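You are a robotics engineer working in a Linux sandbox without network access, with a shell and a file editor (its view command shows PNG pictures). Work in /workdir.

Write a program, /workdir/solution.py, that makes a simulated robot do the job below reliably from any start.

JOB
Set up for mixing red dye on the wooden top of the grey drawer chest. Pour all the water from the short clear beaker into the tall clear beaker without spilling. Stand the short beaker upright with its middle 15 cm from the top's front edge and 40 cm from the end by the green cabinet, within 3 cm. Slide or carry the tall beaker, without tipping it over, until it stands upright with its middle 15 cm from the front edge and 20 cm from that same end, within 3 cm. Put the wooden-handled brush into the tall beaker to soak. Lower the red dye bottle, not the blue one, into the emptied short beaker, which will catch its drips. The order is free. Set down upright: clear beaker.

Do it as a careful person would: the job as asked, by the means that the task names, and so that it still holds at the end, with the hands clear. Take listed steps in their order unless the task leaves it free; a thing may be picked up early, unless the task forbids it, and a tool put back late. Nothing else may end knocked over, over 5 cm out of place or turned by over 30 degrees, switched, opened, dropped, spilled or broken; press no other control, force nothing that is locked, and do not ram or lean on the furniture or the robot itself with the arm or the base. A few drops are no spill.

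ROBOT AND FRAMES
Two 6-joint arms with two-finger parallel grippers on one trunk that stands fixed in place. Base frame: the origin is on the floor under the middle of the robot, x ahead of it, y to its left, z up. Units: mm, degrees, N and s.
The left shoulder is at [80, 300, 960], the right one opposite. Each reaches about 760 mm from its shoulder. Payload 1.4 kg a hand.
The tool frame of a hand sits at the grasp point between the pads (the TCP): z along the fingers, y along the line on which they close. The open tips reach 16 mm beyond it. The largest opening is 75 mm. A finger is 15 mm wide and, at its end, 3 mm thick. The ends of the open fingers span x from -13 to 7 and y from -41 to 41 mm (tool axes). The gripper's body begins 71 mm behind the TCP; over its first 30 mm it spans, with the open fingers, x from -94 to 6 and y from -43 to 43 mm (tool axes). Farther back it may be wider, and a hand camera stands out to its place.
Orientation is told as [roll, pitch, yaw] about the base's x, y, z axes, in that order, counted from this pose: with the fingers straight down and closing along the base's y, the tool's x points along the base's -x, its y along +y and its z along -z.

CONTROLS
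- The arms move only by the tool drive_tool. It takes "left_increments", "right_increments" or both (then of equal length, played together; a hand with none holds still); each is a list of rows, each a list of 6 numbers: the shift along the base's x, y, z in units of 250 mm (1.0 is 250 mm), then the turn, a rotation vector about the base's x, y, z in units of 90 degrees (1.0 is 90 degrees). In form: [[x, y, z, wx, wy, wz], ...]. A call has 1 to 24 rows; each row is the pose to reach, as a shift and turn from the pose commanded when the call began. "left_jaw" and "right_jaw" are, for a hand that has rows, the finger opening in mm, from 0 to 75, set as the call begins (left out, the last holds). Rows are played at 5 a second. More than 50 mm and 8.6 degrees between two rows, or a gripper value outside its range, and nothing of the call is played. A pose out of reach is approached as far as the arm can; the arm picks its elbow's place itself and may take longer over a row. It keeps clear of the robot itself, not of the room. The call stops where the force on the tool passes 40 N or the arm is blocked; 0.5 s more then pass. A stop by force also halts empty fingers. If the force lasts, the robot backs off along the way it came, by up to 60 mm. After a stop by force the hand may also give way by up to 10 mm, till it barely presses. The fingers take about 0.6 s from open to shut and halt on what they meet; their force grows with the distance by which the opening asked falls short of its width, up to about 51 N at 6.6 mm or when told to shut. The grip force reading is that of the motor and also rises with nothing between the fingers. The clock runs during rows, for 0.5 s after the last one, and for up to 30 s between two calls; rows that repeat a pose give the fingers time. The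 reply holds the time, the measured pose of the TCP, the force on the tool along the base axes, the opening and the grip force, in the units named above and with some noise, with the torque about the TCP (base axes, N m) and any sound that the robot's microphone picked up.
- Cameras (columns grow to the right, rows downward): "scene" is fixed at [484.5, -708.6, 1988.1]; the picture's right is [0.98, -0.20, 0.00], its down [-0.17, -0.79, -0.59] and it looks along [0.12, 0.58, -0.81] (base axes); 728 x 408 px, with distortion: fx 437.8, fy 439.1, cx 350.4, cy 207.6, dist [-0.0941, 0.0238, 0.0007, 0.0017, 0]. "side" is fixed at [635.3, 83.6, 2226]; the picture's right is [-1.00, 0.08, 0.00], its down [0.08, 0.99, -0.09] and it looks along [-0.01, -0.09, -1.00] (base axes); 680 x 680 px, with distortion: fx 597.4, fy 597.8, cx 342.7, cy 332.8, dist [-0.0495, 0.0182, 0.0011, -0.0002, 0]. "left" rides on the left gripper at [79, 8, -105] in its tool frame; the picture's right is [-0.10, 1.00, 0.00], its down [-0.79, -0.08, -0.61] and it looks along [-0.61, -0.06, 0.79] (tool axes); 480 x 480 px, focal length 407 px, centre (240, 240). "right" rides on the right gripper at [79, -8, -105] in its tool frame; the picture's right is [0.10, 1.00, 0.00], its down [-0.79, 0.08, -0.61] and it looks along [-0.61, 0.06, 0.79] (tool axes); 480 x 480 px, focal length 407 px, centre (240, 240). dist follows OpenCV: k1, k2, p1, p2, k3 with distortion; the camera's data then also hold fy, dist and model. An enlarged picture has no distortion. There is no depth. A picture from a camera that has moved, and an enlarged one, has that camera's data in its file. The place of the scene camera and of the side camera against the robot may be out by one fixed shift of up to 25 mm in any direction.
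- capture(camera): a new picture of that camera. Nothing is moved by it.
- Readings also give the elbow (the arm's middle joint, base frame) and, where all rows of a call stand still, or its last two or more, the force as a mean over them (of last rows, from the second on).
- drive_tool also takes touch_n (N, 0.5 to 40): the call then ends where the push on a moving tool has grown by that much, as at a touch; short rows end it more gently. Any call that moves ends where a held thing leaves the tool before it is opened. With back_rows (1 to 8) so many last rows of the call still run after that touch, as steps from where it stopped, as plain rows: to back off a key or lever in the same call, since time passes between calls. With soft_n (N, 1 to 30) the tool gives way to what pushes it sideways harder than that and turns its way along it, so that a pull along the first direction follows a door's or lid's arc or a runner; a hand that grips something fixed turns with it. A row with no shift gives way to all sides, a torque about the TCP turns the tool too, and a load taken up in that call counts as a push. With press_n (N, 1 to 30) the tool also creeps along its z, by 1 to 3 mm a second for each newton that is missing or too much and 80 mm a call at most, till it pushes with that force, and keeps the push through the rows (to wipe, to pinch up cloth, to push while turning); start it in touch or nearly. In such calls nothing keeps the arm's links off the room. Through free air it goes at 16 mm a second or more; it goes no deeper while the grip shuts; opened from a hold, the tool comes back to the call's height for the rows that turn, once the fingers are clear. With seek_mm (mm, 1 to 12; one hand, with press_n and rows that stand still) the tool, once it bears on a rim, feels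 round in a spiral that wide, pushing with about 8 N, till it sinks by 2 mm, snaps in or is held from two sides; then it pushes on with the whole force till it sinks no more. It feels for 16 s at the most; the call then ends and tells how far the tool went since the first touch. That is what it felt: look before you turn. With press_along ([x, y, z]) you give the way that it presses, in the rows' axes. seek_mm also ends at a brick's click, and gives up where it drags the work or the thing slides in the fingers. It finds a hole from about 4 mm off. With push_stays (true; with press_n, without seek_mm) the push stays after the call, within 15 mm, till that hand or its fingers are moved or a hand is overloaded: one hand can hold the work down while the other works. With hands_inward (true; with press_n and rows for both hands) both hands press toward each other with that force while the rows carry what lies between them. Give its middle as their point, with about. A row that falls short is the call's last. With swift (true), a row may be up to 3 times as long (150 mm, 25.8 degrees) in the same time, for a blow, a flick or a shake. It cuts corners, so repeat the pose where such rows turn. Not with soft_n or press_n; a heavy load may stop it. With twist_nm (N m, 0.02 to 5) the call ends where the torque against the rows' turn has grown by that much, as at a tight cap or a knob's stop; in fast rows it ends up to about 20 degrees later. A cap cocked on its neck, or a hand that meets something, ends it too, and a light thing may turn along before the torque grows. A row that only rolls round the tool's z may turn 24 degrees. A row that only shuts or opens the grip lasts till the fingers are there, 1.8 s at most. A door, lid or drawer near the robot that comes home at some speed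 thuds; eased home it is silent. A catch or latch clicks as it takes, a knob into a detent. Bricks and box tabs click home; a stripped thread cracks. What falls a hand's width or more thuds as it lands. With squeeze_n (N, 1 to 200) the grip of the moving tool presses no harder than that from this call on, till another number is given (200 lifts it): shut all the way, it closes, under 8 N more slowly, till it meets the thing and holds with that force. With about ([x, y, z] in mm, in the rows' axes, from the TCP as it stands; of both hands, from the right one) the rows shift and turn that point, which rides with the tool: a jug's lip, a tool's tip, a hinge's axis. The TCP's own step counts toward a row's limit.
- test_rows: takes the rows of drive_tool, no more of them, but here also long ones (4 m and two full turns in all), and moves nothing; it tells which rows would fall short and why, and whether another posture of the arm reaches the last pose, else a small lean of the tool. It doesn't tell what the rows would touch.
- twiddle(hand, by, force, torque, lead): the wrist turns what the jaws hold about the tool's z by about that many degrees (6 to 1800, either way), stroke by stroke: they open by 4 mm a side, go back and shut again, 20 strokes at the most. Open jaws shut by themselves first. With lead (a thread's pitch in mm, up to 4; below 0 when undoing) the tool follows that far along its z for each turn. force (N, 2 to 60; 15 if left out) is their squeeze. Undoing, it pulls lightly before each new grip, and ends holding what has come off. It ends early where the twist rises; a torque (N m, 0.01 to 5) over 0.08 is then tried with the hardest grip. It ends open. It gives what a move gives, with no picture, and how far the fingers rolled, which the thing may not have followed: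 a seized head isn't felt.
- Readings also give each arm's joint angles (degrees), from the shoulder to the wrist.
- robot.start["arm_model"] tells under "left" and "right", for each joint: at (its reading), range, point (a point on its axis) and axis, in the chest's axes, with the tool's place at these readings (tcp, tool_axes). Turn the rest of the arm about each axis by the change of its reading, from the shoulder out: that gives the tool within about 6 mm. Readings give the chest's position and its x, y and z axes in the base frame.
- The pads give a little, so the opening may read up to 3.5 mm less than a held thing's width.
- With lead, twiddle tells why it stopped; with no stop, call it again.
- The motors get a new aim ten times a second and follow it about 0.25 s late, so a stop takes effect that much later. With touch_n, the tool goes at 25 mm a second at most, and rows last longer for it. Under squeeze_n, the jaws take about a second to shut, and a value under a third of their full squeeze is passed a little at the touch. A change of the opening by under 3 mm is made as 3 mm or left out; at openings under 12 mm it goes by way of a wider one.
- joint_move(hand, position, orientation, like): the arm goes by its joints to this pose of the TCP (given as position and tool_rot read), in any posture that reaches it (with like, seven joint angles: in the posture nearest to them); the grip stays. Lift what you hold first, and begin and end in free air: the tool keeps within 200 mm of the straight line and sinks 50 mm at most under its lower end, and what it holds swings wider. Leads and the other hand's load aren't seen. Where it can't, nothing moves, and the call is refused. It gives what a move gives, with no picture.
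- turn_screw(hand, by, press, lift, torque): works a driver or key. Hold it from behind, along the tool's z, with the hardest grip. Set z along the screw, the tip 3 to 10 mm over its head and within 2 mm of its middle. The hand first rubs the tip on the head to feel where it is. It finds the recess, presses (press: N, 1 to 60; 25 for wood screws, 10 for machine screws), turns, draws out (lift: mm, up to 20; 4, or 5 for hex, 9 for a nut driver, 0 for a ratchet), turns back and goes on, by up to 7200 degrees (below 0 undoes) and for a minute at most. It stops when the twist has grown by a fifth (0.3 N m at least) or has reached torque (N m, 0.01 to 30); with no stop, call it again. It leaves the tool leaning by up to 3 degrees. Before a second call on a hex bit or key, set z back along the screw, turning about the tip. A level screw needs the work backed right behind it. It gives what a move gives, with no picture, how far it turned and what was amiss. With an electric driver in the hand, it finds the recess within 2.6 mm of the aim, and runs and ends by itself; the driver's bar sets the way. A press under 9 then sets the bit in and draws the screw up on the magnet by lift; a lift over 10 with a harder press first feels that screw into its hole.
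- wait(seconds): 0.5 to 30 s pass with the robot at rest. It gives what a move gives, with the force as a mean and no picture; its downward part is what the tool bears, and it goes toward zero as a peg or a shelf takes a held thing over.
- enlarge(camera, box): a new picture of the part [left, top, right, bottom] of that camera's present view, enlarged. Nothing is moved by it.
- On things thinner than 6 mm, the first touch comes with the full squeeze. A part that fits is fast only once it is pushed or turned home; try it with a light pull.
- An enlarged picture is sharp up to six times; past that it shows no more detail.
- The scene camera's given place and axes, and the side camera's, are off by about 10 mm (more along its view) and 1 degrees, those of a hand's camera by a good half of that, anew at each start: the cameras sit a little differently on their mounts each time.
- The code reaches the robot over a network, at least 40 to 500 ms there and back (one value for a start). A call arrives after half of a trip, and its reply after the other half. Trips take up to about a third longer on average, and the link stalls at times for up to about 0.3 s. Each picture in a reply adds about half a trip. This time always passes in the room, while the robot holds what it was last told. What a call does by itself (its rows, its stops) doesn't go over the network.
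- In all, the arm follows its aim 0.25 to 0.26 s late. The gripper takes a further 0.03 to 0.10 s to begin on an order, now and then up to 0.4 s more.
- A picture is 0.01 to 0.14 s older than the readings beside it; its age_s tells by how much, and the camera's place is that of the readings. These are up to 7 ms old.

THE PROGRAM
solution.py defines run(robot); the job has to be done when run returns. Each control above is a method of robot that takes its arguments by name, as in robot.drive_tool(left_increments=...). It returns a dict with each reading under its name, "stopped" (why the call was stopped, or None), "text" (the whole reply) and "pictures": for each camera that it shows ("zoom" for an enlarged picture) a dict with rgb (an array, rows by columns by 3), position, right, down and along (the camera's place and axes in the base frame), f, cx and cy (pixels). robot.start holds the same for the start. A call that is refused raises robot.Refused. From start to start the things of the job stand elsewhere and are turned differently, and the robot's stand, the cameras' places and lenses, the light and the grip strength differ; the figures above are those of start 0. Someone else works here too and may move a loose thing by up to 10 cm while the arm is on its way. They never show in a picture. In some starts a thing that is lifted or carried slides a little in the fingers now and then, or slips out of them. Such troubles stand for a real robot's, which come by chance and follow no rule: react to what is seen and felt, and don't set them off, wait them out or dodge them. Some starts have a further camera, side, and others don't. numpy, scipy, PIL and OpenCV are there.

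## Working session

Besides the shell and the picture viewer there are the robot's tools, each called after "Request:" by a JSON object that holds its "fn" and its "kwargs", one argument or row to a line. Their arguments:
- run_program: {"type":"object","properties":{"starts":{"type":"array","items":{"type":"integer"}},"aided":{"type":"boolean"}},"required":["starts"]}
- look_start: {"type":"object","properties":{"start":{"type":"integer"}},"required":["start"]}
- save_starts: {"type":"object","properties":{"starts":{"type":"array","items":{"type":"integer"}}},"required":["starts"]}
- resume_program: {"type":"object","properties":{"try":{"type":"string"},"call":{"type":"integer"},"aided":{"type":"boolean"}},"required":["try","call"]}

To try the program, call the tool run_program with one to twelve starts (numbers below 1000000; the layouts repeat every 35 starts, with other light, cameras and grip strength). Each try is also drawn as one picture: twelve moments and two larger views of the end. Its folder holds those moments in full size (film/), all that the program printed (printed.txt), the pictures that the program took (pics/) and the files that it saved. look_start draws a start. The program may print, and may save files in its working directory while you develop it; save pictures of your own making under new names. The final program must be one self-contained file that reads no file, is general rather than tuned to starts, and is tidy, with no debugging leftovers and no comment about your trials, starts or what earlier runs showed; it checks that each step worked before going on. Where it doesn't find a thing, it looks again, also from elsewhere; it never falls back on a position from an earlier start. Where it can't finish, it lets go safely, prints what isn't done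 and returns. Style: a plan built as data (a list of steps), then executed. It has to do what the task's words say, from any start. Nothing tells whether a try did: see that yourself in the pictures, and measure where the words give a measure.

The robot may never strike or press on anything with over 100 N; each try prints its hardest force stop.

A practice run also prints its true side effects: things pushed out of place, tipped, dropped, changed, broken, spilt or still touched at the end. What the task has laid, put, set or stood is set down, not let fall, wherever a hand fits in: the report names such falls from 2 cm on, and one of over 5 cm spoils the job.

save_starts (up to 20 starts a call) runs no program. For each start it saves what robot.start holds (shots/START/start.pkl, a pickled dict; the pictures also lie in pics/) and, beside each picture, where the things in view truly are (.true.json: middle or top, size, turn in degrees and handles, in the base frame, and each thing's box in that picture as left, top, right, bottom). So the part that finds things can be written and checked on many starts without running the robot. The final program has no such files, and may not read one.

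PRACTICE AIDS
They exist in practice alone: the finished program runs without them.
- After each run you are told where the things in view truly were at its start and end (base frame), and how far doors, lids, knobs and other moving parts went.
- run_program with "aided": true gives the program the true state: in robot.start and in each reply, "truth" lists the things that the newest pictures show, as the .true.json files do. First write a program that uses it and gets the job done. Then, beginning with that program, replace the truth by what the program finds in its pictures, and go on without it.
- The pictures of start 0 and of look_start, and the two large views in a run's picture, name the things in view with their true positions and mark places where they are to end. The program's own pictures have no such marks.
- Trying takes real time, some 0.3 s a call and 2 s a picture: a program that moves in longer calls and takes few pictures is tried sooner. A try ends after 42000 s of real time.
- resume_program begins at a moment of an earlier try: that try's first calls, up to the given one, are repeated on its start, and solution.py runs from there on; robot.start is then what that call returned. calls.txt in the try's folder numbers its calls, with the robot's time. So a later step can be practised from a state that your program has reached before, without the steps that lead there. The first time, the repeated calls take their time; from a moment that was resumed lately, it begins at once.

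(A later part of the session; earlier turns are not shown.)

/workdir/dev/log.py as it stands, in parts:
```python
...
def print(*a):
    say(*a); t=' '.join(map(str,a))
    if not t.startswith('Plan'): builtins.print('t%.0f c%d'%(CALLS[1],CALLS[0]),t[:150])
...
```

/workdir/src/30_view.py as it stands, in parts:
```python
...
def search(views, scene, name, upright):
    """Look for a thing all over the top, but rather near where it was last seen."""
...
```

Request:
{"fn": "run_program", "kwargs": {
  "starts": [107,109,128,135,139,137,125,122],
  "aided": true
}}

```text
start 107: the program ran to its end; ended at 393 s after 237 calls; force stops 0; side effects: none; picture: runs/021_start107/film.png
truly, at the start (base frame, mm): rinse beaker middle [563.0, 11.0, 970.0], turned 158.0 degrees; measuring beaker middle [612.0, -177.0, 995.0], turned 2.0 degrees; pattern chest top top [641.0, -49.0, 920.0], turned -88.0 degrees; cement brush middle [369.0, 194.0, 928.0], turned 89.0 degrees; dye bottle middle [585.0, 182.0, 985.0], turned 149.0 degrees; counter pattern middle [507.0, -405.0, 921.0], turned -88.0 degrees; dye bottle middle [736.0, 345.0, 985.0], turned 92.0 degrees
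truly, at the end (base frame, mm): rinse beaker middle [471.0, 65.0, 970.0], turned 170.0 degrees; measuring beaker middle [453.0, 277.0, 995.0], turned 22.0 degrees; pattern chest top top [641.0, -49.0, 920.0], turned -88.0 degrees; cement brush middle [462.0, 266.0, 1018.0], turned 137.0 degrees; dye bottle middle [470.0, 60.0, 989.0], turned 101.0 degrees; counter pattern middle [507.0, -405.0, 921.0], turned -88.0 degrees; pattern chest size thirty-five drawer middle [533.0, -53.0, 799.0], slid to 0.0 (shut 0.0, open 437.0)
truly, parts that move: pattern chest size thirty-five drawer slides from 0 (shut) to 437 (open) mm: 0 at the start, 0 to 0 on the way, 0 at the end; pattern chest size thirty-six drawer slides from 0 (shut) to 437 (open) mm: 0 at the start, 0 to 0 on the way, 0 at the end; pattern chest size thirty-seven drawer slides from 0 (shut) to 437 (open) mm: 0 at the start, 0 to 0 on the way, 0 at the end
t302 c186 Setback: the red bottle did not end at its place
t391 c237 Not done: put the red bottle into the short beaker
t391 c237 END {'short': [409.0, 156.0], 'tall ': [193.0, 145.0], 'red b': [206.0, 143.0], 'blue ': [136.0, 431.0], 'brush': [193.0, 145.0]} [237, 391.3]

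start 109: the program ran to its end; ended at 337 s after 199 calls; force stops 0; side effects: none; picture: runs/021_start109/film.png
truly, at the start (base frame, mm): rinse beaker middle [627.0, 177.0, 970.0], turned -131.0 degrees; measuring beaker middle [626.0, 20.0, 995.0], turned -165.0 degrees; pattern chest top top [697.0, 109.0, 920.0], turned -85.0 degrees; cement brush middle [418.0, 157.0, 928.0], turned 103.0 degrees; dye bottle middle [638.0, 281.0, 985.0], turned -6.0 degrees; counter pattern middle [580.0, -235.0, 921.0], turned -85.0 degrees; pattern chest size thirty-five drawer middle [589.0, 99.0, 799.0], slid to 0.0 (shut 0.0, open 437.0); pattern chest size thirty-six drawer middle [589.0, 99.0, 692.0], slid to 0.0 (shut 0.0, open 437.0); pattern chest size thirty-seven drawer middle [589.0, 99.0, 585.0], slid to 0.0 (shut 0.0, open 437.0)
truly, at the end (base frame, mm): rinse beaker middle [525.0, 222.0, 970.0], turned -110.0 degrees; measuring beaker middle [499.0, 424.0, 995.0], turned -138.0 degrees; pattern chest top top [697.0, 109.0, 920.0], turned -85.0 degrees; cement brush middle [508.0, 420.0, 1018.0], turned 156.0 degrees; dye bottle middle [526.0, 218.0, 989.0], turned -6.0 degrees; counter pattern middle [580.0, -235.0, 921.0], turned -85.0 degrees; pattern chest size thirty-five drawer middle [589.0, 99.0, 799.0], slid to 0.0 (shut 0.0, open 437.0)
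truly, parts that move: pattern chest size thirty-five drawer slides from 0 (shut) to 437 (open) mm: 0 at the start, 0 to 0 on the way, 0 at the end; pattern chest size thirty-six drawer slides from 0 (shut) to 437 (open) mm: 0 at the start, 0 to 0 on the way, 0 at the end; pattern chest size thirty-seven drawer slides from 0 (shut) to 437 (open) mm: 0 at the start, 0 to 0 on the way, 0 at the end
t337 c199 All is done.
t337 c199 END {'tall ': [196.0, 153.0], 'short': [399.0, 160.0], 'red b': [413.0, 161.0], 'blue ': [121.0, 432.0], 'brush': [196.0, 153.0]} [199, 336.9]

start 128: the program ran to its end; ended at 465 s after 276 calls; force stops 0; side effects: none; picture: runs/021_start128/film.png
truly, at the start (base frame, mm): rinse beaker middle [585.0, 8.0, 970.0], turned -133.0 degrees; measuring beaker middle [572.0, -146.0, 995.0], turned -170.0 degrees; pattern chest top top [700.0, -27.0, 920.0], turned -86.0 degrees; cement brush middle [428.0, 45.0, 928.0], turned 88.0 degrees; dye bottle middle [636.0, 290.0, 985.0], turned 169.0 degrees; counter pattern middle [576.0, -387.0, 921.0], turned -86.0 degrees; pattern chest size thirty-five drawer middle [593.0, -34.0, 799.0], slid to 0.0 (shut 0.0, open 437.0); pattern chest size thirty-six drawer middle [593.0, -34.0, 692.0], slid to 0.0 (shut 0.0, open 437.0)
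truly, at the end (base frame, mm): rinse beaker middle [527.0, 86.0, 970.0], turned -120.0 degrees; measuring beaker middle [510.0, 288.0, 995.0], turned -132.0 degrees; pattern chest top top [700.0, -27.0, 920.0], turned -86.0 degrees; cement brush middle [518.0, 286.0, 1018.0], turned 177.0 degrees; dye bottle middle [531.0, 83.0, 989.0], turned 174.0 degrees; counter pattern middle [576.0, -387.0, 921.0], turned -86.0 degrees
truly, parts that move: pattern chest size thirty-five drawer slides from 0 (shut) to 437 (open) mm: 0 at the start, 0 to 0 on the way, 0 at the end; pattern chest size thirty-six drawer slides from 0 (shut) to 437 (open) mm: 0 at the start, 0 to 0 on the way, 0 at the end; pattern chest size thirty-seven drawer slides from 0 (shut) to 437 (open) mm: 0 at the start, 0 to 0 on the way, 0 at the end
t464 c276 All is done.
t464 c276 END {'red b': [410.0, 161.0], 'tall ': [201.0, 153.0], 'short': [391.0, 151.0], 'blue ': [141.0, 433.0], 'brush': [201.0, 153.0]} [276, 464.4]

start 135: the program ran to its end; ended at 509 s after 289 calls; force stops 0; side effects: none; picture: runs/021_start135/film.png
truly, at the start (base frame, mm): rinse beaker middle [572.0, 50.0, 970.0], turned 148.0 degrees; measuring beaker middle [578.0, -112.0, 995.0], turned 172.0 degrees; pattern chest top top [674.0, -50.0, 920.0], turned -87.0 degrees; cement brush middle [382.0, 82.0, 928.0], turned -104.0 degrees; dye bottle middle [605.0, 281.0, 985.0], turned 63.0 degrees; counter pattern middle [545.0, -392.0, 921.0], turned -87.0 degrees; pattern chest size thirty-five drawer middle [567.0, -56.0, 799.0], slid to 0.0 (shut 0.0, open 437.0); pattern chest size thirty-six drawer middle [567.0, -56.0, 692.0], slid to 0.0 (shut 0.0, open 437.0); pattern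 chest size thirty-seven drawer middle [567.0, -56.0, 585.0], slid to 0.0 (shut 0.0, open 437.0)
truly, at the end (base frame, mm): rinse beaker middle [506.0, 72.0, 970.0], turned 156.0 degrees; measuring beaker middle [486.0, 279.0, 995.0], turned -145.0 degrees; pattern chest top top [674.0, -50.0, 920.0], turned -87.0 degrees; cement brush middle [495.0, 270.0, 1018.0], turned 175.0 degrees; dye bottle middle [507.0, 68.0, 989.0], turned 34.0 degrees; counter pattern middle [545.0, -392.0, 921.0], turned -87.0 degrees; pattern chest size thirty-five drawer middle [567.0, -56.0, 799.0], slid to 0.0 (shut 0.0, open 437.0)
truly, parts that move: pattern chest size thirty-five drawer slides from 0 (shut) to 437 (open) mm: 0 at the start, 0 to 0 on the way, 0 at the end; pattern chest size thirty-six drawer slides from 0 (shut) to 437 (open) mm: 0 at the start, 0 to 0 on the way, 0 at the end; pattern chest size thirty-seven drawer slides from 0 (shut) to 437 (open) mm: 0 at the start, 0 to 0 on the way, 0 at the end
t385 c220 Setback: the brush met the rim of the tall beaker
t509 c289 All is done.
t509 c289 END {'tall ': [193.0, 149.0], 'short': [401.0, 159.0], 'red b': [405.0, 158.0], 'blue ': [125.0, 429.0], 'brush': [193.0, 149.0]} [289, 508.6]

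start 139: the program ran to its end; ended at 349 s after 215 calls; force stops 0; side effects: none; picture: runs/021_start139/film.png
truly, at the start (base frame, mm): rinse beaker middle [610.0, 150.0, 970.0], turned 52.0 degrees; measuring beaker middle [622.0, -50.0, 995.0], turned 169.0 degrees; pattern chest top top [697.0, -25.0, 920.0], turned -83.0 degrees; cement brush middle [411.0, 172.0, 928.0], turned 97.0 degrees; dye bottle middle [643.0, 398.0, 985.0], turned -38.0 degrees; counter pattern middle [580.0, -291.0, 921.0], turned -83.0 degrees; pattern chest size thirty-five drawer middle [590.0, -37.0, 799.0], slid to 0.0 (shut 0.0, open 437.0); pattern chest size thirty-six drawer middle [590.0, -37.0, 692.0], slid to 0.0 (shut 0.0, open 437.0)
truly, at the end (base frame, mm): rinse beaker middle [514.0, 82.0, 970.0], turned 51.0 degrees; measuring beaker middle [491.0, 286.0, 995.0], turned 172.0 degrees; pattern chest top top [697.0, -25.0, 920.0], turned -83.0 degrees; cement brush middle [502.0, 286.0, 1018.0], turned 179.0 degrees; dye bottle middle [513.0, 80.0, 989.0], turned -76.0 degrees; counter pattern middle [580.0, -291.0, 921.0], turned -83.0 degrees
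truly, parts that move: pattern chest size thirty-five drawer slides from 0 (shut) to 437 (open) mm: 0 at the start, 0 to 0 on the way, 0 at the end; pattern chest size thirty-six drawer slides from 0 (shut) to 437 (open) mm: 0 at the start, 0 to 0 on the way, 0 at the end; pattern chest size thirty-seven drawer slides from 0 (shut) to 437 (open) mm: 0 at the start, 0 to 0 on the way, 0 at the end
t349 c215 All is done.
t349 c215 END {'short': [400.0, 154.0], 'tall ': [195.0, 156.0], 'blue ': [37.0, 432.0], 'red b': [407.0, 151.0], 'brush': [195.0, 156.0]} [215, 349.1]

start 137: the program ran to its end; ended at 418 s after 187 calls; force stops 0; side effects: rinse beaker tipped; spilled 48 ml or g; rinse beaker was dropped, not set down; something was spilt; picture: runs/021_start137/film.png
truly, at the start (base frame, mm): rinse beaker middle [637.0, 229.0, 970.0], turned 165.0 degrees; measuring beaker middle [624.0, 23.0, 995.0], turned -58.0 degrees; pattern chest top top [716.0, 69.0, 920.0], turned -89.0 degrees; cement brush middle [457.0, 88.0, 928.0], turned 87.0 degrees; dye bottle middle [728.0, 418.0, 985.0], turned -28.0 degrees; counter pattern middle [576.0, -274.0, 921.0], turned -89.0 degrees; vamp pattern middle [651.0, 255.0, 780.0], turned -96.0 degrees; pattern chest size thirty-five drawer middle [608.0, 67.0, 799.0], slid to 0.0 (shut 0.0, open 437.0); pattern chest size thirty-six drawer middle [608.0, 67.0, 692.0], slid to 0.0 (shut 0.0, open 437.0)
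truly, at the end (base frame, mm): rinse beaker middle [-475.0, 576.0, 37.0], turned -28.0 degrees; measuring beaker middle [553.0, 409.0, 995.0], turned 1.0 degrees; pattern chest top top [716.0, 69.0, 920.0], turned -89.0 degrees; cement brush middle [510.0, 69.0, 928.0], turned 85.0 degrees; dye bottle middle [728.0, 418.0, 985.0], turned -28.0 degrees; counter pattern middle [576.0, -274.0, 921.0], turned -88.0 degrees
truly, parts that move: pattern chest size thirty-five drawer slides from 0 (shut) to 437 (open) mm: 0 at the start, 0 to 0 on the way, 0 at the end; pattern chest size thirty-six drawer slides from 0 (shut) to 437 (open) mm: 0 at the start, 0 to 0 on the way, 0 at the end; pattern chest size thirty-seven drawer slides from 0 (shut) to 437 (open) mm: 0 at the start, 0 to 0 on the way, 0 at the end
t126 c65 Setback: stopped in row 8 (left hand): the held thing left the tool; the commanded pose is now the measured one
t151 c72 Setback: the short beaker is no longer where it stood
t183 c82 Setback: the hand's camera does not see the short beaker where it stood
t311 c138 Setback: the short beaker is not in the fingers
t355 c159 The short beaker is nowhere to be seen.
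t378 c169 Setback: the fingers missed the brush
t418 c187 Not done: stand the short beaker at its place; put the red bottle into the short beaker; put the brush into the tall beaker
t418 c187 END {'tall ': [186.0, 166.0], 'red b': [181.0, 340.0], 'blue ': [129.0, 431.0], 'brush': [430.0, 126.0], 'short': [203.0, 129.0]} [187, 417.8]

start 125: the program ran to its end; ended at 364 s after 227 calls; force stops 0; side effects: none; picture: runs/021_start125/film.png
truly, at the start (base frame, mm): rinse beaker middle [607.0, 241.0, 970.0], turned 178.0 degrees; measuring beaker middle [706.0, 36.0, 995.0], turned 140.0 degrees; pattern chest top top [847.0, 163.0, 920.0], turned -51.0 degrees; cement brush middle [434.0, 220.0, 928.0], turned -71.0 degrees; dye bottle middle [612.0, 443.0, 985.0], turned -54.0 degrees; dye bottle middle [626.0, 549.0, 985.0], turned 129.0 degrees
truly, at the end (base frame, mm): rinse beaker middle [631.0, 162.0, 970.0], turned 157.0 degrees; measuring beaker middle [515.0, 314.0, 995.0], turned -168.0 degrees; pattern chest top top [847.0, 163.0, 920.0], turned -51.0 degrees; cement brush middle [499.0, 315.0, 1014.0], turned -1.0 degrees; dye bottle middle [634.0, 159.0, 989.0], turned -64.0 degrees; dye bottle middle [626.0, 549.0, 985.0], turned 129.0 degrees
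truly, parts that move: pattern chest size thirty-five drawer slides from 0 (shut) to 437 (open) mm: 0 at the start, 0 to 0 on the way, 0 at the end; pattern chest size thirty-six drawer slides from 0 (shut) to 437 (open) mm: 0 at the start, 0 to 0 on the way, 0 at the end; pattern chest size thirty-seven drawer slides from 0 (shut) to 437 (open) mm: 0 at the start, 0 to 0 on the way, 0 at the end
t364 c227 All is done.
t364 c227 END {'tall ': [204.0, 154.0], 'short': [393.0, 152.0], 'red b': [404.0, 149.0], 'blue ': [87.0, 389.0], 'brush': [204.0, 154.0]} [227, 363.8]

start 122: the program ran to its end; ended at 539 s after 287 calls; force stops 0; side effects: none; picture: runs/021_start122/film.png
truly, at the start (base frame, mm): rinse beaker middle [640.0, 214.0, 970.0], turned -144.0 degrees; measuring beaker middle [649.0, 2.0, 995.0], turned -27.0 degrees; pattern chest top top [668.0, 168.0, 920.0], turned -83.0 degrees; cement brush middle [383.0, 194.0, 928.0], turned -103.0 degrees; dye bottle middle [649.0, 360.0, 985.0], turned -24.0 degrees; counter pattern middle [571.0, -254.0, 921.0], turned -83.0 degrees
truly, at the end (base frame, mm): rinse beaker middle [493.0, 279.0, 970.0], turned -128.0 degrees; measuring beaker middle [463.0, 473.0, 995.0], turned 29.0 degrees; pattern chest top top [668.0, 168.0, 920.0], turned -83.0 degrees; cement brush middle [485.0, 486.0, 1018.0], turned -156.0 degrees; dye bottle middle [495.0, 276.0, 989.0], turned -13.0 degrees; counter pattern middle [571.0, -254.0, 921.0], turned -83.0 degrees; pattern chest size thirty-five drawer middle [561.0, 155.0, 799.0], slid to 0.0 (shut 0.0, open 437.0)
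truly, parts that move: pattern chest size thirty-five drawer slides from 0 (shut) to 437 (open) mm: 0 at the start, 0 to 0 on the way, 0 at the end; pattern chest size thirty-six drawer slides from 0 (shut) to 437 (open) mm: 0 at the start, 0 to 0 on the way, 0 at the end; pattern chest size thirty-seven drawer slides from 0 (shut) to 437 (open) mm: 0 at the start, 0 to 0 on the way, 0 at the end
t242 c121 Setback: stopped in row 6 (left hand): the held thing left the tool; the commanded pose is now the measured one
t358 c190 Setback: the left hand does not get to its aim
t539 c287 All is done.
t539 c287 END {'short': [404.0, 161.0], 'tall ': [202.0, 152.0], 'red b': [408.0, 163.0], 'blue ': [201.0, 432.0], 'brush': [202.0, 152.0]} [287, 538.6]
```

```bash
cd /workdir; cat /tmp/sim0.txt | grep -v "^\s*[0-9]*/0 .*\] *$x" | grep -n "no way\|Not done\|reach"; grep -c "All is done" /tmp/sim0.txt; grep -v "^      \|handle" runs/021_start137/log.txt | cut -c1-200 | head -190
```

```text
35
    0 tie_to_fingers fingers m 0.84/2.00 [-0.9, -7.2, 6.7, 0.3, 0.5, 0.2]
    1 tie_to_fingers fingers m 0.85/2.00 [-5.2, -0.6, 1.2, 0.1, -0.2, 0.1]
    2 find_top top m 0.87/1.00 [120.1, 69.0, 20.4, -0.1, 0.1, 1.1]
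    3 find_top top m 0.87/1.00 [-0.3, 0.1, 0.8, 0.0, 0.1, 0.0]
  realign [0. 0. 0.]
Plan: stand the tall beaker at its place; pour the water and stand the short beaker at its place; put the red bottle into the short beaker; put the brush into the tall beaker
== stand the tall beaker at its place: left pitch 61 cost 31
    14 sight tall beaker m 0.79/0.53 [-5.9, 2.9, -15.0, 2.3, 2.2, 0.0]
  realign [-0.8 -2.6 -3.7]
== stand the tall beaker at its place: left pitch 64 cost 25
  settle left t41 c16 [635, 70, 1095] err [1, 0, 0, 0, 0, 0] lead [3, 2, -6, 0, 1, 0] w 40.0
    15 sight tall beaker m 0.73/0.24 [3.4, 4.3, -7.9, -0.2, -0.2, -0.0]
  settle left t44 c18 [645, 73, 1055] err [2, 0, 0, 0, 1, 0] lead [3, 2, -6, 0, 1, 0] w 40.0
  set_jaw left t46 c19 [646, 72, 1052] err [3, -1, -3, 0, 0, 0] lead [0, 0, 0, 0, 0, 0] w 8.1
    16 check_hold tall beaker m 0.72/0.26 [-1.0, 0.3, 7.2, -0.8, -0.7, 0.1]
  hold: lean 1.9 w 8.1 tcp in thing [ -3.2  46.1 138.2] err [3, -1, -3, 0, 0, 0]
  realign [-0.  -0.  -2.7]
  settle left t50 c22 [647, 72, 1065] err [1, 0, -2, 0, 1, 0] lead [1, -1, 9, -1, -1, 0] w 8.1
    17 check_hold tall beaker m 0.72/0.27 [-0.5, 0.2, -0.4, -0.5, 0.0, 0.2]
  hold: lean 2.4 w 8.1 tcp in thing [ -2.5  45.5 138.9] err [1, 0, -2, 0, 1, 0]
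    18 find_load tall beaker m 0.83/0.28 [-6.2, -4.5, 0.1, -1.0, -1.9, 0.9]
  realign [7.7 3.  0. ]
  load: lean 0.5 level -6.4
  settle left t58 c26 [543, 247, 1068] err [0, 2, 0, 0, 0, 0] lead [-1, 0, 16, 0, -3, 1] w 7.8
  settle left t61 c27 [529, 341, 1070] err [2, 1, 2, -1, -1, 0] lead [-1, 0, 16, 0, -3, 1] w 7.1
  settle left t65 c29 [537, 442, 1068] err [0, 1, 0, 0, 0, 0] lead [0, 1, 12, 0, -2, 0] w 6.8
    23 check_hold tall beaker m 0.59/0.25 [1.9, -0.3, -2.8, 0.0, -2.2, -0.1]
    24 check_hold tall beaker m 0.60/0.26 [7.7, 0.4, -1.7, 1.4, -1.7, -1.1]
    25 check_hold tall beaker m 0.62/0.28 [18.2, 1.1, 9.4, -0.0, -13.3, 1.0]
  hold: lean 2.5 w 6.8 tcp in thing [ -1.8  45.7 142.1] err [0, 1, 0, 0, 0, 0]
    26 find_load tall beaker m 0.79/0.56 [10.0, 3.4, -0.9, 0.9, -3.1, -0.2]
  realign [-6.1 -2.2  0. ]
  load: lean 5.5 level -6.4
  settle left t69 c32 [532, 440, 1072] err [0, 0, 1, 0, 0, 0] lead [0, 1, 12, 0, -2, 0] w 6.8
  sink 15->-1 left t77 c38 [537, 441, 1055] err [5, 2, 15, 0, -2, 0] lead [0, 1, 12, 0, -2, 0] w 5.6
  set_jaw left t79 c39 [537, 442, 1056] err [5, 3, 15, 0, -2, 0] lead [0, 1, 12, 0, -2, 0] w 39.7
  settle left t83 c41 [528, 440, 1091] err [0, 0, -1, 0, 0, 0] lead [-4, -1, 10, 0, -1, 0] w 39.7
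  realign [0.  0.  6.4]
== pour the water and stand the short beaker at its place: left pitch 49 cost 22
    41 sight short beaker m 0.81/0.60 [-5.9, -1.0, -15.2, 1.0, 1.9, 0.0]
  realign [-2.4 -2.9 -7. ]
== pour the water and stand the short beaker at its place: left pitch 49 cost 20
  settle left t100 c48 [630, 193, 1044] err [1, 0, 0, 0, 0, 0] lead [-2, -4, 2, 0, 0, 0] w 39.7
    42 sight short beaker m 0.73/0.45 [-0.2, 3.4, -1.8, 0.4, 0.2, -0.0]
  settle left t108 c54 [636, 196, 1000] err [1, 0, -2, 0, 0, 0] lead [-3, -1, 13, 0, -2, 0] w 39.7
  set_jaw left t110 c55 [636, 196, 1001] err [1, 0, -1, 0, 0, 0] lead [0, 0, 0, 0, 0, 0] w 7.8
    43 check_hold short beaker m 0.78/0.65 [-1.7, 0.3, 2.9, 0.6, 0.1, 0.5]
  hold: lean 2.9 w 7.8 tcp in thing [ -0.7 -36.1  88. ] err [1, 0, -1, 0, 0, 0]
  realign [0. 0. 0.]
  settle left t114 c58 [635, 195, 1015] err [0, -1, 1, 0, 0, 0] lead [7, -2, 8, 0, -2, 0] w 7.4
    44 check_hold short beaker m 0.80/0.63 [0.3, -0.3, -0.5, -0.1, 0.4, -0.3]
  hold: lean 2.9 w 7.4 tcp in thing [ -1.3 -35.9  88.4] err [0, -1, 1, 0, 0, 0]
    45 find_load short beaker m 0.71/0.79 [-3.1, -6.3, -0.4, -1.7, -2.5, 1.0]
  realign [ 4.6  5.  -0. ]
  load: lean 0.2 level -7.0
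  settle left t120 c62 [632, 217, 1013] err [0, 0, -1, 0, 0, 0] lead [6, 0, 12, 0, -2, 1] w 7.4
  settle left t124 c64 [606, 224, 1014] err [1, -2, -1, 0, 0, 0] lead [4, -1, 16, 0, -2, 1] w 7.4
   !! [65, 126.4] stopped in row 8 (left hand): the held thing left the tool; the commanded pose is now the measured one ['stopped in row 8 (left hand): the held thing left the tool; the commanded pos
Setback: stopped in row 8 (left hand): the held thing left the tool; the commanded pose is now the measured one
  settle left t130 c67 [578, 243, 1128] err [0, 0, 2, 0, 0, 0] lead [-2, -2, 7, 0, -1, 0] w 0.0
  realign [0. 0. 7.]
Plan: pour the water and stand the short beaker at its place; put the red bottle into the short beaker; put the brush into the tall beaker
== pour the water and stand the short beaker at its place: left pitch 52 cost 26
Setback: the short beaker is no longer where it stood
  settle left t154 c73 [422, -6, 1088] err [2, -2, -1, 0, 0, 0] lead [-2, -2, 7, 0, -1, 0] w 38.1
  realign [0. 0. 0.]
Plan: pour the water and stand the short beaker at its place; put the red bottle into the short beaker; put the brush into the tall beaker
== pour the water and stand the short beaker at its place: left pitch 52 cost 30
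    79 sight short beaker m 0.40/0.69 [1.2, 9.2, -3.4, -0.2, 0.7, 0.0]
    80 sight short beaker m 0.71/0.69 [0.6, 12.2, -6.9, -12.7, 2.4, -0.0]
  realign [  4.5  33.  -11.4]
== pour the water and stand the short beaker at its place: left pitch 52 cost 31
  settle left t183 c81 [423, -70, 1040] err [-1, 0, 2, 0, 0, 0] lead [2, -3, -1, 0, 0, 0] w 38.1
    81 sight short beaker m 0.23/0.47 [0.4, -1.3, 4.6, 0.6, -0.3, 0.0]
    82 sight short beaker m 0.44/0.45 [-21.8, -12.7, 1.7, 0.4, -1.3, 0.0]
Setback: the hand's camera does not see the short beaker where it stood
  settle left t188 c84 [408, -54, 1072] err [0, -1, 1, 0, 0, 0] lead [0, 0, 8, -1, 0, 0] w 38.1
  realign [ 0.   0.  11.4]
Plan: pour the water and stand the short beaker at its place; put the red bottle into the short beaker; put the brush into the tall beaker
== pour the water and stand the short beaker at its place: left pitch 52 cost 37
    98 sight short beaker m 0.70/0.79 [-6.6, -37.8, -16.9, 1.6, 1.7, 0.0]
    99 sight short beaker m 0.70/0.79 [-6.9, -37.4, -17.0, 1.9, 1.8, 0.0]
  realign [ -3.5 -40.7  -7. ]
== pour the water and stand the short beaker at its place: left pitch 49 cost 34
  settle left t218 c92 [386, -108, 1045] err [-1, -1, 0, 0, 0, 0] lead [-1, -2, -5, 0, 0, 0] w 38.1
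    100 sight short beaker m 0.82/0.45 [3.7, 7.6, 0.6, 1.5, -1.1, -0.0]
  settle left t222 c95 [392, -105, 1002] err [-2, 0, 0, 0, 0, 0] lead [2, -1, -6, 1, 0, 0] w 38.1
  set_jaw left t225 c96 [392, -106, 1002] err [-1, -1, -1, 0, 0, 0] lead [0, 0, 0, 0, 0, 0] w 7.1
    101 check_hold short beaker m 0.72/0.66 [1.0, -1.7, 2.8, -0.9, -1.9, -0.6]
  hold: lean 2.7 w 7.1 tcp in thing [ -2.9 -35.6  88.3] err [-1, -1, -1, 0, 0, 0]
  realign [0.  0.  0.3]
  settle left t231 c101 [393, -106, 1013] err [1, -1, -2, 0, 0, 0] lead [3, -4, 22, -3, -2, 0] w 7.1
    102 check_hold short beaker m 0.74/0.65 [-2.9, 1.9, -0.9, -0.9, 0.1, -0.1]
  hold: lean 1.9 w 7.1 tcp in thing [  0.8 -34.9  88.9] err [1, -1, -2, 0, 0, 0]
    103 find_load short beaker m 0.59/0.80 [-1.8, -7.1, -0.5, -2.9, -1.0, 0.2]
    104 find_load short beaker m 0.60/0.80 [-2.0, -8.0, -1.5, -2.7, -0.9, 0.3]
  realign [ 2.4  4.8 -0. ]
  load: lean 2.1 level -6.7
  settle left t239 c105 [360, -20, 1020] err [0, 0, 4, -1, 0, 0] lead [1, 0, 21, -2, -2, 1] w 4.7
  settle left t245 c107 [396, 197, 1016] err [-3, 1, -1, 0, 1, 0] lead [2, 2, 15, -1, -2, 0] w 4.0
  settle left t250 c109 [516, 236, 1016] err [1, -1, -1, 0, 0, 0] lead [7, 2, 16, -1, -3, 0] w 4.0
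  settle left t252 c110 [569, 248, 1017] err [2, -2, 0, 0, 0, -1] lead [7, 2, 16, -1, -3, 0] w 4.0
  settle left t255 c111 [598, 261, 1090] err [2, -3, 0, -1, 0, -1] lead [7, 2, 16, -1, -3, 0] w 4.0
    109 check_hold short beaker m 0.37/0.70 [7.1, 2.5, 0.2, 2.5, -4.4, 0.2]
    110 check_hold short beaker m 0.63/0.65 [11.2, 3.7, -11.7, 1.2, -2.1, 0.1]
    111 check_hold short beaker m 0.62/0.65 [10.2, 3.5, -11.4, 1.4, -2.0, 0.1]
  hold: lean 6.0 w 4.0 tcp in thing [ -8.  -36.3 102.1] err [2, -3, 0, -1, 0, -1]
    112 find_load short beaker m 0.70/0.91 [6.2, -3.9, -0.0, -2.4, -2.9, -0.7]
  realign [-3.3  1.6 -0. ]
  load: lean 8.8 level -6.7
  settle left t262 c115 [581, 284, 1126] err [3, 0, -7, 0, 1, 0] lead [2, 3, 20, -1, -3, 1] w 4.0
  settle left t264 c116 [574, 315, 1162] err [1, 2, 1, 0, 0, 0] lead [2, 3, 20, -1, -3, 1] w 4.0
    117 check_hold short beaker m 0.61/0.65 [-2.1, 2.2, -0.3, 1.7, 2.6, -0.4]
    118 check_hold short beaker m 0.61/0.65 [-2.1, 2.3, -0.3, 2.7, 1.5, -2.9]
    119 check_hold short beaker m 0.61/0.65 [-2.0, 2.3, -0.4, 1.6, 3.5, 1.0]
  hold: lean 28.4 w 4.0 tcp in thing [ -8.5 -36.6 102. ] err [1, 2, 1, 0, 0, 0]
    120 find_load short beaker m 0.73/0.54 [2.8, 5.0, 2.1, 1.0, -3.3, 1.3]
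  realign [ 0.2 -3.5 -0. ]
  load: lean 29.0 level -6.7
  settle left t272 c120 [572, 334, 1168] err [3, 2, -2, 0, 0, 0] lead [-2, -1, 24, -1, -4, 0] w 3.7
  settle left t276 c122 [567, 353, 1170] err [2, 1, 0, 0, 0, 0] lead [-5, -2, 24, 0, -3, 0] w 3.7
    125 check_hold short beaker m 0.59/0.66 [-1.1, -0.4, -1.4, 0.6, 2.1, -2.5]
    126 check_hold short beaker m 0.59/0.66 [-1.3, -0.6, -1.2, -0.1, 1.9, -2.9]
    127 check_hold short beaker m 0.58/0.66 [0.2, -0.6, -1.5, 0.5, 1.7, -2.9]
  hold: lean 59.4 w 3.7 tcp in thing [-10.2 -36.8 102.9] err [2, 1, 0, 0, 0, 0]
  settle left t281 c125 [558, 374, 1169] err [-1, 1, 0, 0, 0, 0] lead [-6, 0, 21, 0, -2, 0] w 3.7
  settle left t286 c127 [555, 394, 1168] err [-1, 0, 1, 0, 0, 0] lead [-1, 2, 5, -1, 0, 0] w 3.7
    128 check_hold short beaker m 0.65/0.64 [-5.1, -0.2, -0.7, 0.1, 0.0, -1.5]
    129 check_hold short beaker m 0.65/0.64 [-6.3, -0.1, -0.2, -1.0, 2.9, -1.4]
    130 check_hold short beaker m 0.64/0.64 [-6.9, -0.1, -0.1, -0.1, 1.0, -1.5]
  hold: lean 90.1 w 3.7 tcp in thing [ -6.6 -37.4 101.4] err [-1, 0, 1, 0, 0, 0]
  settle left t290 c129 [555, 412, 1168] err [-1, -2, 0, 0, 0, -1] lead [-1, 2, 5, -1, 0, 0] w 3.7
    131 check_hold short beaker m 0.62/0.65 [3.4, 0.6, 0.4, -0.2, -0.2, 0.7]
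    132 check_hold short beaker m 0.62/0.65 [3.9, 0.4, 0.4, -0.8, 2.1, 0.3]
    133 check_hold short beaker m 0.60/0.66 [3.5, 0.7, 0.4, -0.3, 0.5, 0.8]
  hold: lean 104.2 w 3.7 tcp in thing [ -9.4 -37.2 101.7] err [-1, -2, 0, 0, 0, -1]
  settle left t307 c136 [562, 236, 1029] err [0, -1, 0, 0, 0, 0] lead [1, 1, 18, 0, -3, 1] w 2.8
  settle left t311 c138 [533, 159, 1028] err [-1, 0, 0, 0, 0, 0] lead [-2, -1, 17, 0, -2, -1] w 1.9
Setback: the short beaker is not in the fingers
  settle left t313 c139 [517, 160, 1064] err [0, 0, -3, 0, 0, -1] lead [-2, -1, 17, 0, -2, -1] w 1.9
  realign [0.  0.  6.7]
  realign [0. 0. 0.]
  realign [0. 0. 0.]
  realign [0. 0. 0.]
The short beaker is nowhere to be seen.
Plan: put the brush into the tall beaker
== put the brush into the tall beaker: left pitch 100 cost 17
   !! [160, 362.5] None ['heard: thud, thud']
    169 sight brush m 0.72/1.00 [-12.0, 2.4, -2.8, -0.2, -0.0, -0.3]
  realign [-12.4   2.5  -2.6]
== put the brush into the tall beaker: left pitch 90 cost 13
  settle left t369 c164 [438, 17, 973] err [0, -2, 0, 0, -1, 0] lead [-1, 0, 4, 0, 0, 0] w 44.0
    170 sight brush m 0.24/0.09 [-0.4, 5.8, 0.7, 0.1, -0.4, 1.5]
    171 sight brush m 0.61/0.09 [42.2, 1.2, 12.1, 0.7, -1.8, -1.0]
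  settle left t376 c168 [487, 20, 942] err [1, 0, -1, 0, 0, 0] lead [-1, 5, 6, -1, 1, 0] w 44.0
  set_jaw left t378 c169 [487, 22, 946] err [1, 2, 3, 0, 0, 0] lead [0, 0, 0, 0, 0, 0] w 0.0
Setback: the fingers missed the brush
  set_jaw left t381 c170 [487, 21, 946] err [1, 2, 3, 0, 0, 0] lead [0, 0, 0, 0, 0, 0] w 40.0
  settle left t383 c171 [477, 22, 988] err [-1, 3, 4, 0, 0, 0] lead [0, 0, 0, 0, 0, 0] w 40.0
  settle left t386 c173 [475, 20, 1015] err [0, 0, 1, 0, 0, 0] lead [0, -2, 7, -1, -1, 0] w 40.0
  realign [0.  0.  2.6]
  realign [0. 0. 0.]
  realign [0. 0. 0.]
Not done: stand the short beaker at its place; put the red bottle into the short beaker; put the brush into the tall beaker
END {'tall ': [186.0, 166.0], 'red b': [181.0, 340.0], 'blue ': [129.0, 431.0], 'brush': [430.0, 126.0], 'short': [203.0, 129.0]} [187, 417.8]
```

View /workdir/runs/021_start137/film.png

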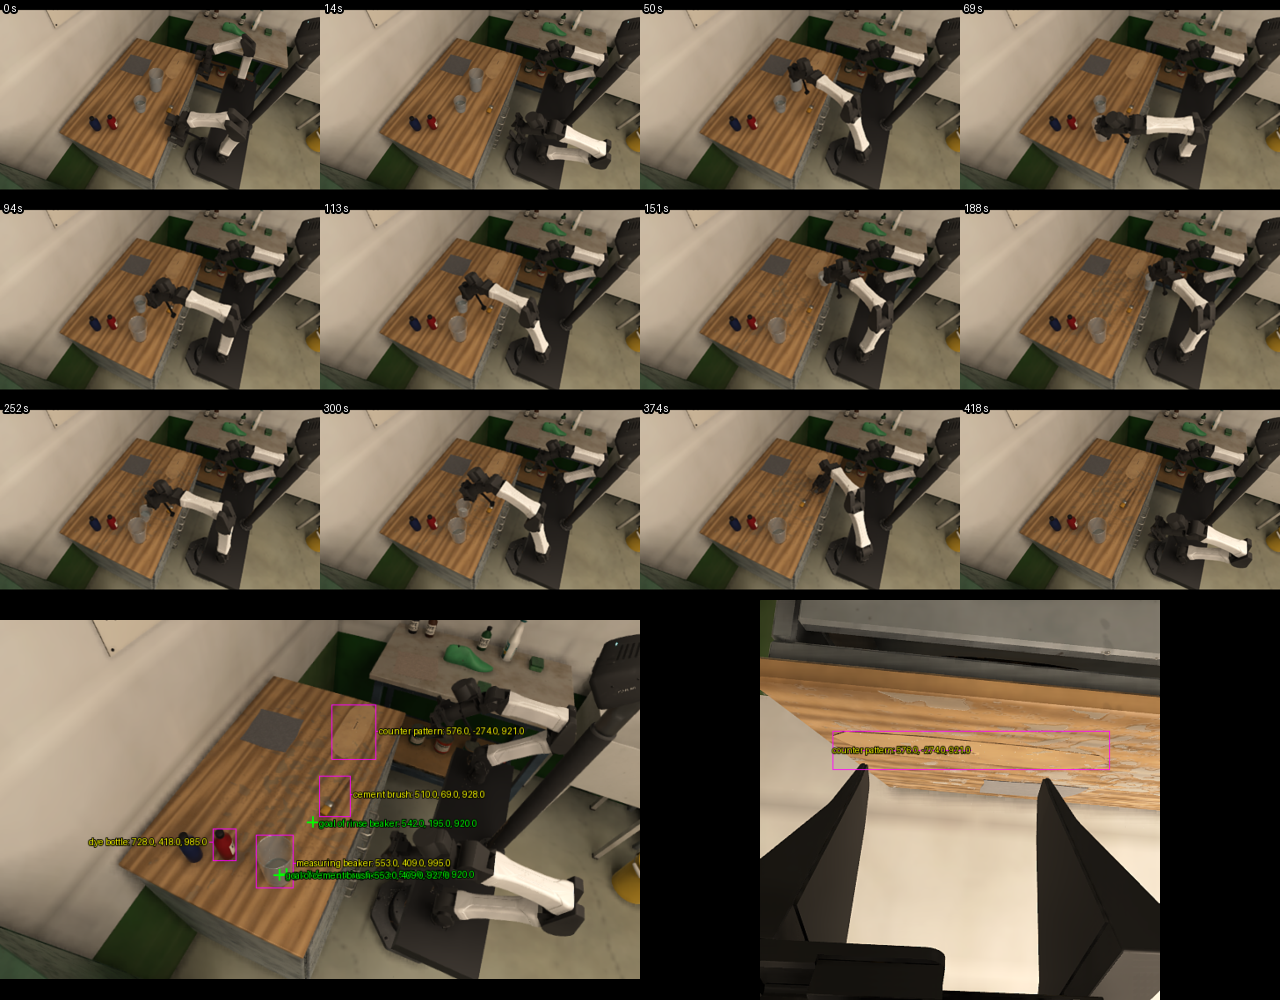

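```bash
cd /workdir; cat > dev/widths.py <<'E'
import glob,re,sys
for f in sorted(glob.glob('/workdir/runs/0[12][0-9]_*/log.txt')):
    if f.split('/')[-2][:3]<sys.argv[1]: continue
    cur=None; ws=[]
    def flush():
        w=[x for x in ws if x<17]
        if cur and 'beaker' in cur.split(':')[0][:45] and not cur.startswith('put') and w and (min(w)<0.75*w[0] or min(w)<4.5):
            o=[w[0]]
            for x in w:
                if abs(x-o[-1])>0.35: o.append(x)
            print(f.split('/')[-2],cur[:14],cur.split(':')[1][:16],o)
    for l in open(f):
        if l.startswith('=='): flush(); cur=l[3:].strip(); ws=[]
        m=re.search(r'^  (settle|set_jaw).* w ([\d.]+)$',l)
        if m: ws.append(float(m[2]))
    flush()
E
python3 dev/widths.py 018; grep -c "== .*beaker at\|== set the .* beaker" runs/0{18,19,20,21}*/log.txt | awk -F: '{s+=$2} END {print s/2}'; grep -n "Setback" -B32 -A3 runs/021_start107/log.txt | cut -c1-150
```

```text
018_start82 pour the water  left pitch 58 c [7.0, 6.1, 5.1, 4.6]
018_start92 pour the water  right pitch 52  [8.0, 6.4, 5.8]
018_start95 pour the water  left pitch 61 c [8.4, 7.9, 7.3, 6.4, 5.9]
018_start96 pour the water  left pitch 55 c [7.9, 6.1, 5.0, 4.3]
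018_start99 stand the tall  right pitch 64  [6.3, 5.0, 4.6]
019_start101 pour the water  left pitch 52 c [7.8, 6.7, 5.9, 5.5]
019_start86 stand the tall  left pitch 61 c [3.9, 7.1, 6.7]
019_start86 pour the water  left pitch 46 c [7.4, 6.9, 5.5]
019_start87 pour the water  left pitch 46 c [6.7, 6.1, 5.5, 4.9]
019_start90 pour the water  left pitch 49 c [8.6, 8.1, 6.4]
020_start109 pour the water  left pitch 49 c [7.2, 5.7, 5.1]
020_start116 pour the water  left pitch 46 c [6.4, 3.7, 3.3]
020_start128 stand the tall  left pitch 58 c [6.8, 5.0]
020_start138 pour the water  left pitch 55 c [9.4, 8.8, 7.7, 7.3, 5.9]
020_start90 stand the tall  left pitch 72 c [3.7, 4.8]
021_start107 set the tall b  right pitch 67  [3.7, 4.4]
021_start122 pour the water  left pitch 49 c [8.4, 6.1, 5.7]
021_start125 stand the tall  left pitch 74 c [4.5]
021_start128 pour the water  left pitch 52 c [7.9, 7.2, 6.7, 5.9]
021_start137 pour the water  left pitch 49 c [7.8, 7.4, 0.0]
021_start137 pour the water  left pitch 49 c [7.1, 4.7, 4.0, 2.8, 1.9]
129.5
227-      127 confirm short 0.71/1.00 d2
228-      128 confirm tall  0.62/0.73 d2
229-      129 confirm blue  0.57/1.00 d1
230-      130 confirm brush 0.53/1.00 d4
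231-  realign [-6.9  2.2  0. ]
232-  load: lean 5.4 level 6.2
233-  settle left t264 c159 [559, 160, 1071] err [1, 1, 0, 0, 0, 0] lead [2, -3, 12, -1, -2, 0] w 24.5
234-  settle left t267 c161 [537, 141, 1161] err [0, -2, -1, 0, 0, 0] lead [0, -1, 26, -2, -4, 0] w 24.5
235-  settle left t269 c162 [520, 104, 1184] err [2, 0, -1, 1, 0, -1] lead [0, -1, 26, -2, -4, 0] w 24.5
236-  settle left t271 c163 [476, 76, 1171] err [1, 0, 3, 0, -1, 0] lead [0, -1, 26, -2, -4, 0] w 24.5
237-    131 check_hold red bottle m 0.72/0.63 [-1.6, -1.6, -0.2, -0.8, 1.1, -0.0]
238-  hold: lean 0.9 w 24.5 tcp in thing [ -3.5   1.2 123.5] err [1, 0, 3, 0, -1, 0]
239-    132 find_load red bottle m 0.76/0.75 [-3.0, 8.7, -1.1, 6.5, 1.5, -1.3]
240-      133 confirm short 0.74/0.87 d2
241-      134 confirm tall  0.62/0.45 d0
242-      135 confirm blue  0.56/1.00 d1
243-      136 confirm brush 0.55/1.00 d6
244-  realign [ 1.5 -2.   0. ]
245-  load: lean 5.8 level 6.2
246-  settle left t275 c167 [476, 76, 1168] err [0, 0, 1, 0, 0, 0] lead [0, -2, 25, -3, -4, 0] w 24.5
247-  sink 114->3 left t294 c182 [478, 76, 1057] err [1, 0, 16, -1, -2, 0] lead [0, -2, 25, -3, -4, 0] w 24.5
248-  set_jaw left t296 c183 [479, 74, 1058] err [2, -1, 17, -2, -3, 0] lead [0, -2, 25, -3, -4, 0] w 56.4
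249-  settle left t298 c184 [456, 88, 1059] err [4, -2, -3, 0, 0, 0] lead [0, 0, 0, 0, 0, 0] w 56.4
250-  realign [-0.  -0.  -6.2]
251-      137 locate blue  0.59/1.00 d1
252-      138 locate tall  0.53/1.00 d2
253-      139 locate short 0.61/0.85 d3
254-      140 locate red b 0.32/0.74 d18
255-      141 search red b 0.59/0.24 d143
256-      142 search red b 0.51/0.63 d149
257-    143 find_handle handle m 0.16/1.00 [-1.9, -35.1, -5.6, 15.4, 2.7, 0.0]
258-      144 locate brush 0.57/1.00 d5
259:Setback: the red bottle did not end at its place
260-  realign [0. 0. 0.]
261-      145 locate blue  0.60/1.00 d0
262-      146 locate tall  0.52/1.00 d1
```

```bash
cd /workdir; cat /tmp/sim0.txt | grep "no way\|reach\|free way\|aim" ; cat dev/show.py
```

```text
20/0  25s t237 [no way to stand the tall beaker at its place] [moved] Tl74 (6:157/368) Sl52 (3:30/63) (4:18/104) Rl75 (4:272/275) Bl80 [All is done.]
26/0  64s t333 T~r61 (2:0/168) Tl46 (6:158/508) [moved] Sl46 (3:35/184) (4:35/116) Rl60 (5:158/246) Bl110 [no way to put the brush into the tall beaker with this grip] B~r105 Bl80 [All is done.]
from base import *
import os
def load(run):
    d=glob.glob(f'/workdir/runs/*{run}')[-1] if not run.startswith('/') else run
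    return d,pickle.load(open(d+'/log.pkl','rb'))
def picfile(d,meta):
    calls=[l.split() for l in open(d+'/calls.txt') if l[0].isdigit()]
    k=sum(1 for l in calls[:meta['call']] if l[3] in('capture','enlarge'))
    return [f for f in sorted(glob.glob(d+'/pics/*.png')) if '/000_' not in f][k-1]
def views_of(d,e):
    out=[]
    for meta,pose,hidden in e['views']:
        img=cv2.imread(picfile(d,meta)); pic=dict(meta,rgb=img[...,::-1].copy())
        v=View(pic); v.pose=pose.copy(); v.img=bgr(pic); v.meta=meta
        for h in hidden: v.hide(h)
        out.append(v)
    return out
def shape_of(e): return SHAPES.get(e['name']) or {'top':SLAB,'handle':HANDLE,'fingers':FINGERS}[e['name']]
def tile(v,e,i,size=320,crop=True):
    sh=shape_of(e); img=v.img
    H,W=img.shape[:2]; x0,y0,w=0,0,max(H,W)
    if crop and v.meta['cam'] in('scene','side') and e['name']!='top':
        p,dep=v.pixels(transform(e['pose'],[sh.middle])); w=int(300*v.f/dep[0]); x0,y0=int(p[0,0]-w/2),int(p[0,1]-w/2)
    s=size/w
    out=cv2.warpAffine(img,np.array([[s,0,-x0*s+s/2-.5],[0,s,-y0*s+s/2-.5]]),(size,size),flags=cv2.INTER_AREA if s<1 else cv2.INTER_CUBIC)
    c=v.centre; v.centre=c-(x0,y0)
    if e['who']!='search': draw(out,v,sh,e['guess'],(255,0,255),s)
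    draw(out,v,sh,e['pose'],(0,255,0),s); v.centre=c
    cv2.putText(out,'%d %s %s %.2f c%d'%(i,e['who'],e['name'][:5],e['match'],v.meta['call']),(2,12),0,.42,(0,255,255),1)
    return out
def sheet(tiles,cols=4,name='/workdir/v/show.png'):
    while len(tiles)%cols and len(tiles)>cols: tiles.append(tiles[0]*0)
    cv2.imwrite(name,np.vstack([np.hstack(tiles[k:k+cols]) for k in range(0,len(tiles),cols)]))
if __name__=='__main__':
    size=int(os.environ.get('SZ',320)); tiles=[]
    for a in sys.argv[1:]:
        if '_' in a: d,L=load(a); continue
        e=L[int(a)]
        tiles+=[tile(v,e,int(a),size,not os.environ.get('FULL')) for v in views_of(d,e)]
    sheet(tiles,max(1,1300//size))
def tool_of(L,e):
    meta=e['views'][0][0]
    mount=[x['views'][0][1] for x in L if x['who']=='tie_to_fingers' and x['views'][0][0]['cam']==meta['cam']][0]
    return camera_pose(meta)@inverse(mount)
def true_of(e,key):
    r=[t for m,_,_ in e['views'] for t in (m['truth'] or []) if key in t['name']]
    return r[0] if r else None
OLD_HAND=np.array([(x, y, -90) for x in (-14, -44, -74) for y in (-27, 0, 27)]+[(-44, 0, -125), (-44, 0, -166)],float)
def arms_of(hidden):
    "tool poses and jaws from logged mask spheres (runs up to 020)"
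    out=[]
    for side,sp in zip(('left','right'),np.split(hidden[0],2)):
        P=sp[:11,:3]; R,_=Rotation.align_vectors(P-P.mean(0),OLD_HAND-OLD_HAND.mean(0)); T=np.eye(4); T[:3,:3]=R.as_matrix(); T[:3,3]=P.mean(0)-R.apply(OLD_HAND.mean(0))
        out.append((side,T,np.linalg.norm(sp[15,:3]-sp[16,:3])-4))
    return out
```

```bash
cd /workdir/dev; sed -n '259,330p' ../runs/021_start107/log.txt | cut -c1-130 | grep -i "red b\|Plan\|==\|Setb"; tail -32 ../runs/021_start107/log.txt | cut -c1-130| grep -i "red b\|Plan\|==\|Setb"; SZ=420 python3 show.py 021_start107 140 141 142
```

```text
Setback: the red bottle did not end at its place
      148 locate red b 0.48/0.65 d1
Plan: put the brush into the tall beaker
== put the brush into the tall beaker: left pitch 85 cost 13
      153 confirm red b 0.32/1.00 d6
== put the brush into the tall beaker: left pitch 85 cost 12
      160 confirm red b 0.23/0.93 d3
      166 confirm red b 0.26/1.00 d8
      172 locate red b 0.50/0.63 d2
      178 locate red b 0.47/0.67 d2
Not done: put the red bottle into the short beaker
END {'short': [409.0, 156.0], 'tall ': [193.0, 145.0], 'red b': [206.0, 143.0], 'blue ': [136.0, 431.0], 'brush': [193.0, 145.0]} 
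      166 confirm red b 0.26/1.00 d8
      172 locate red b 0.50/0.63 d2
      178 locate red b 0.47/0.67 d2
Not done: put the red bottle into the short beaker
END {'short': [409.0, 156.0], 'tall ': [193.0, 145.0], 'red b': [206.0, 143.0], 'blue ': [136.0, 431.0], 'brush': [193.0, 145.0]} 
```

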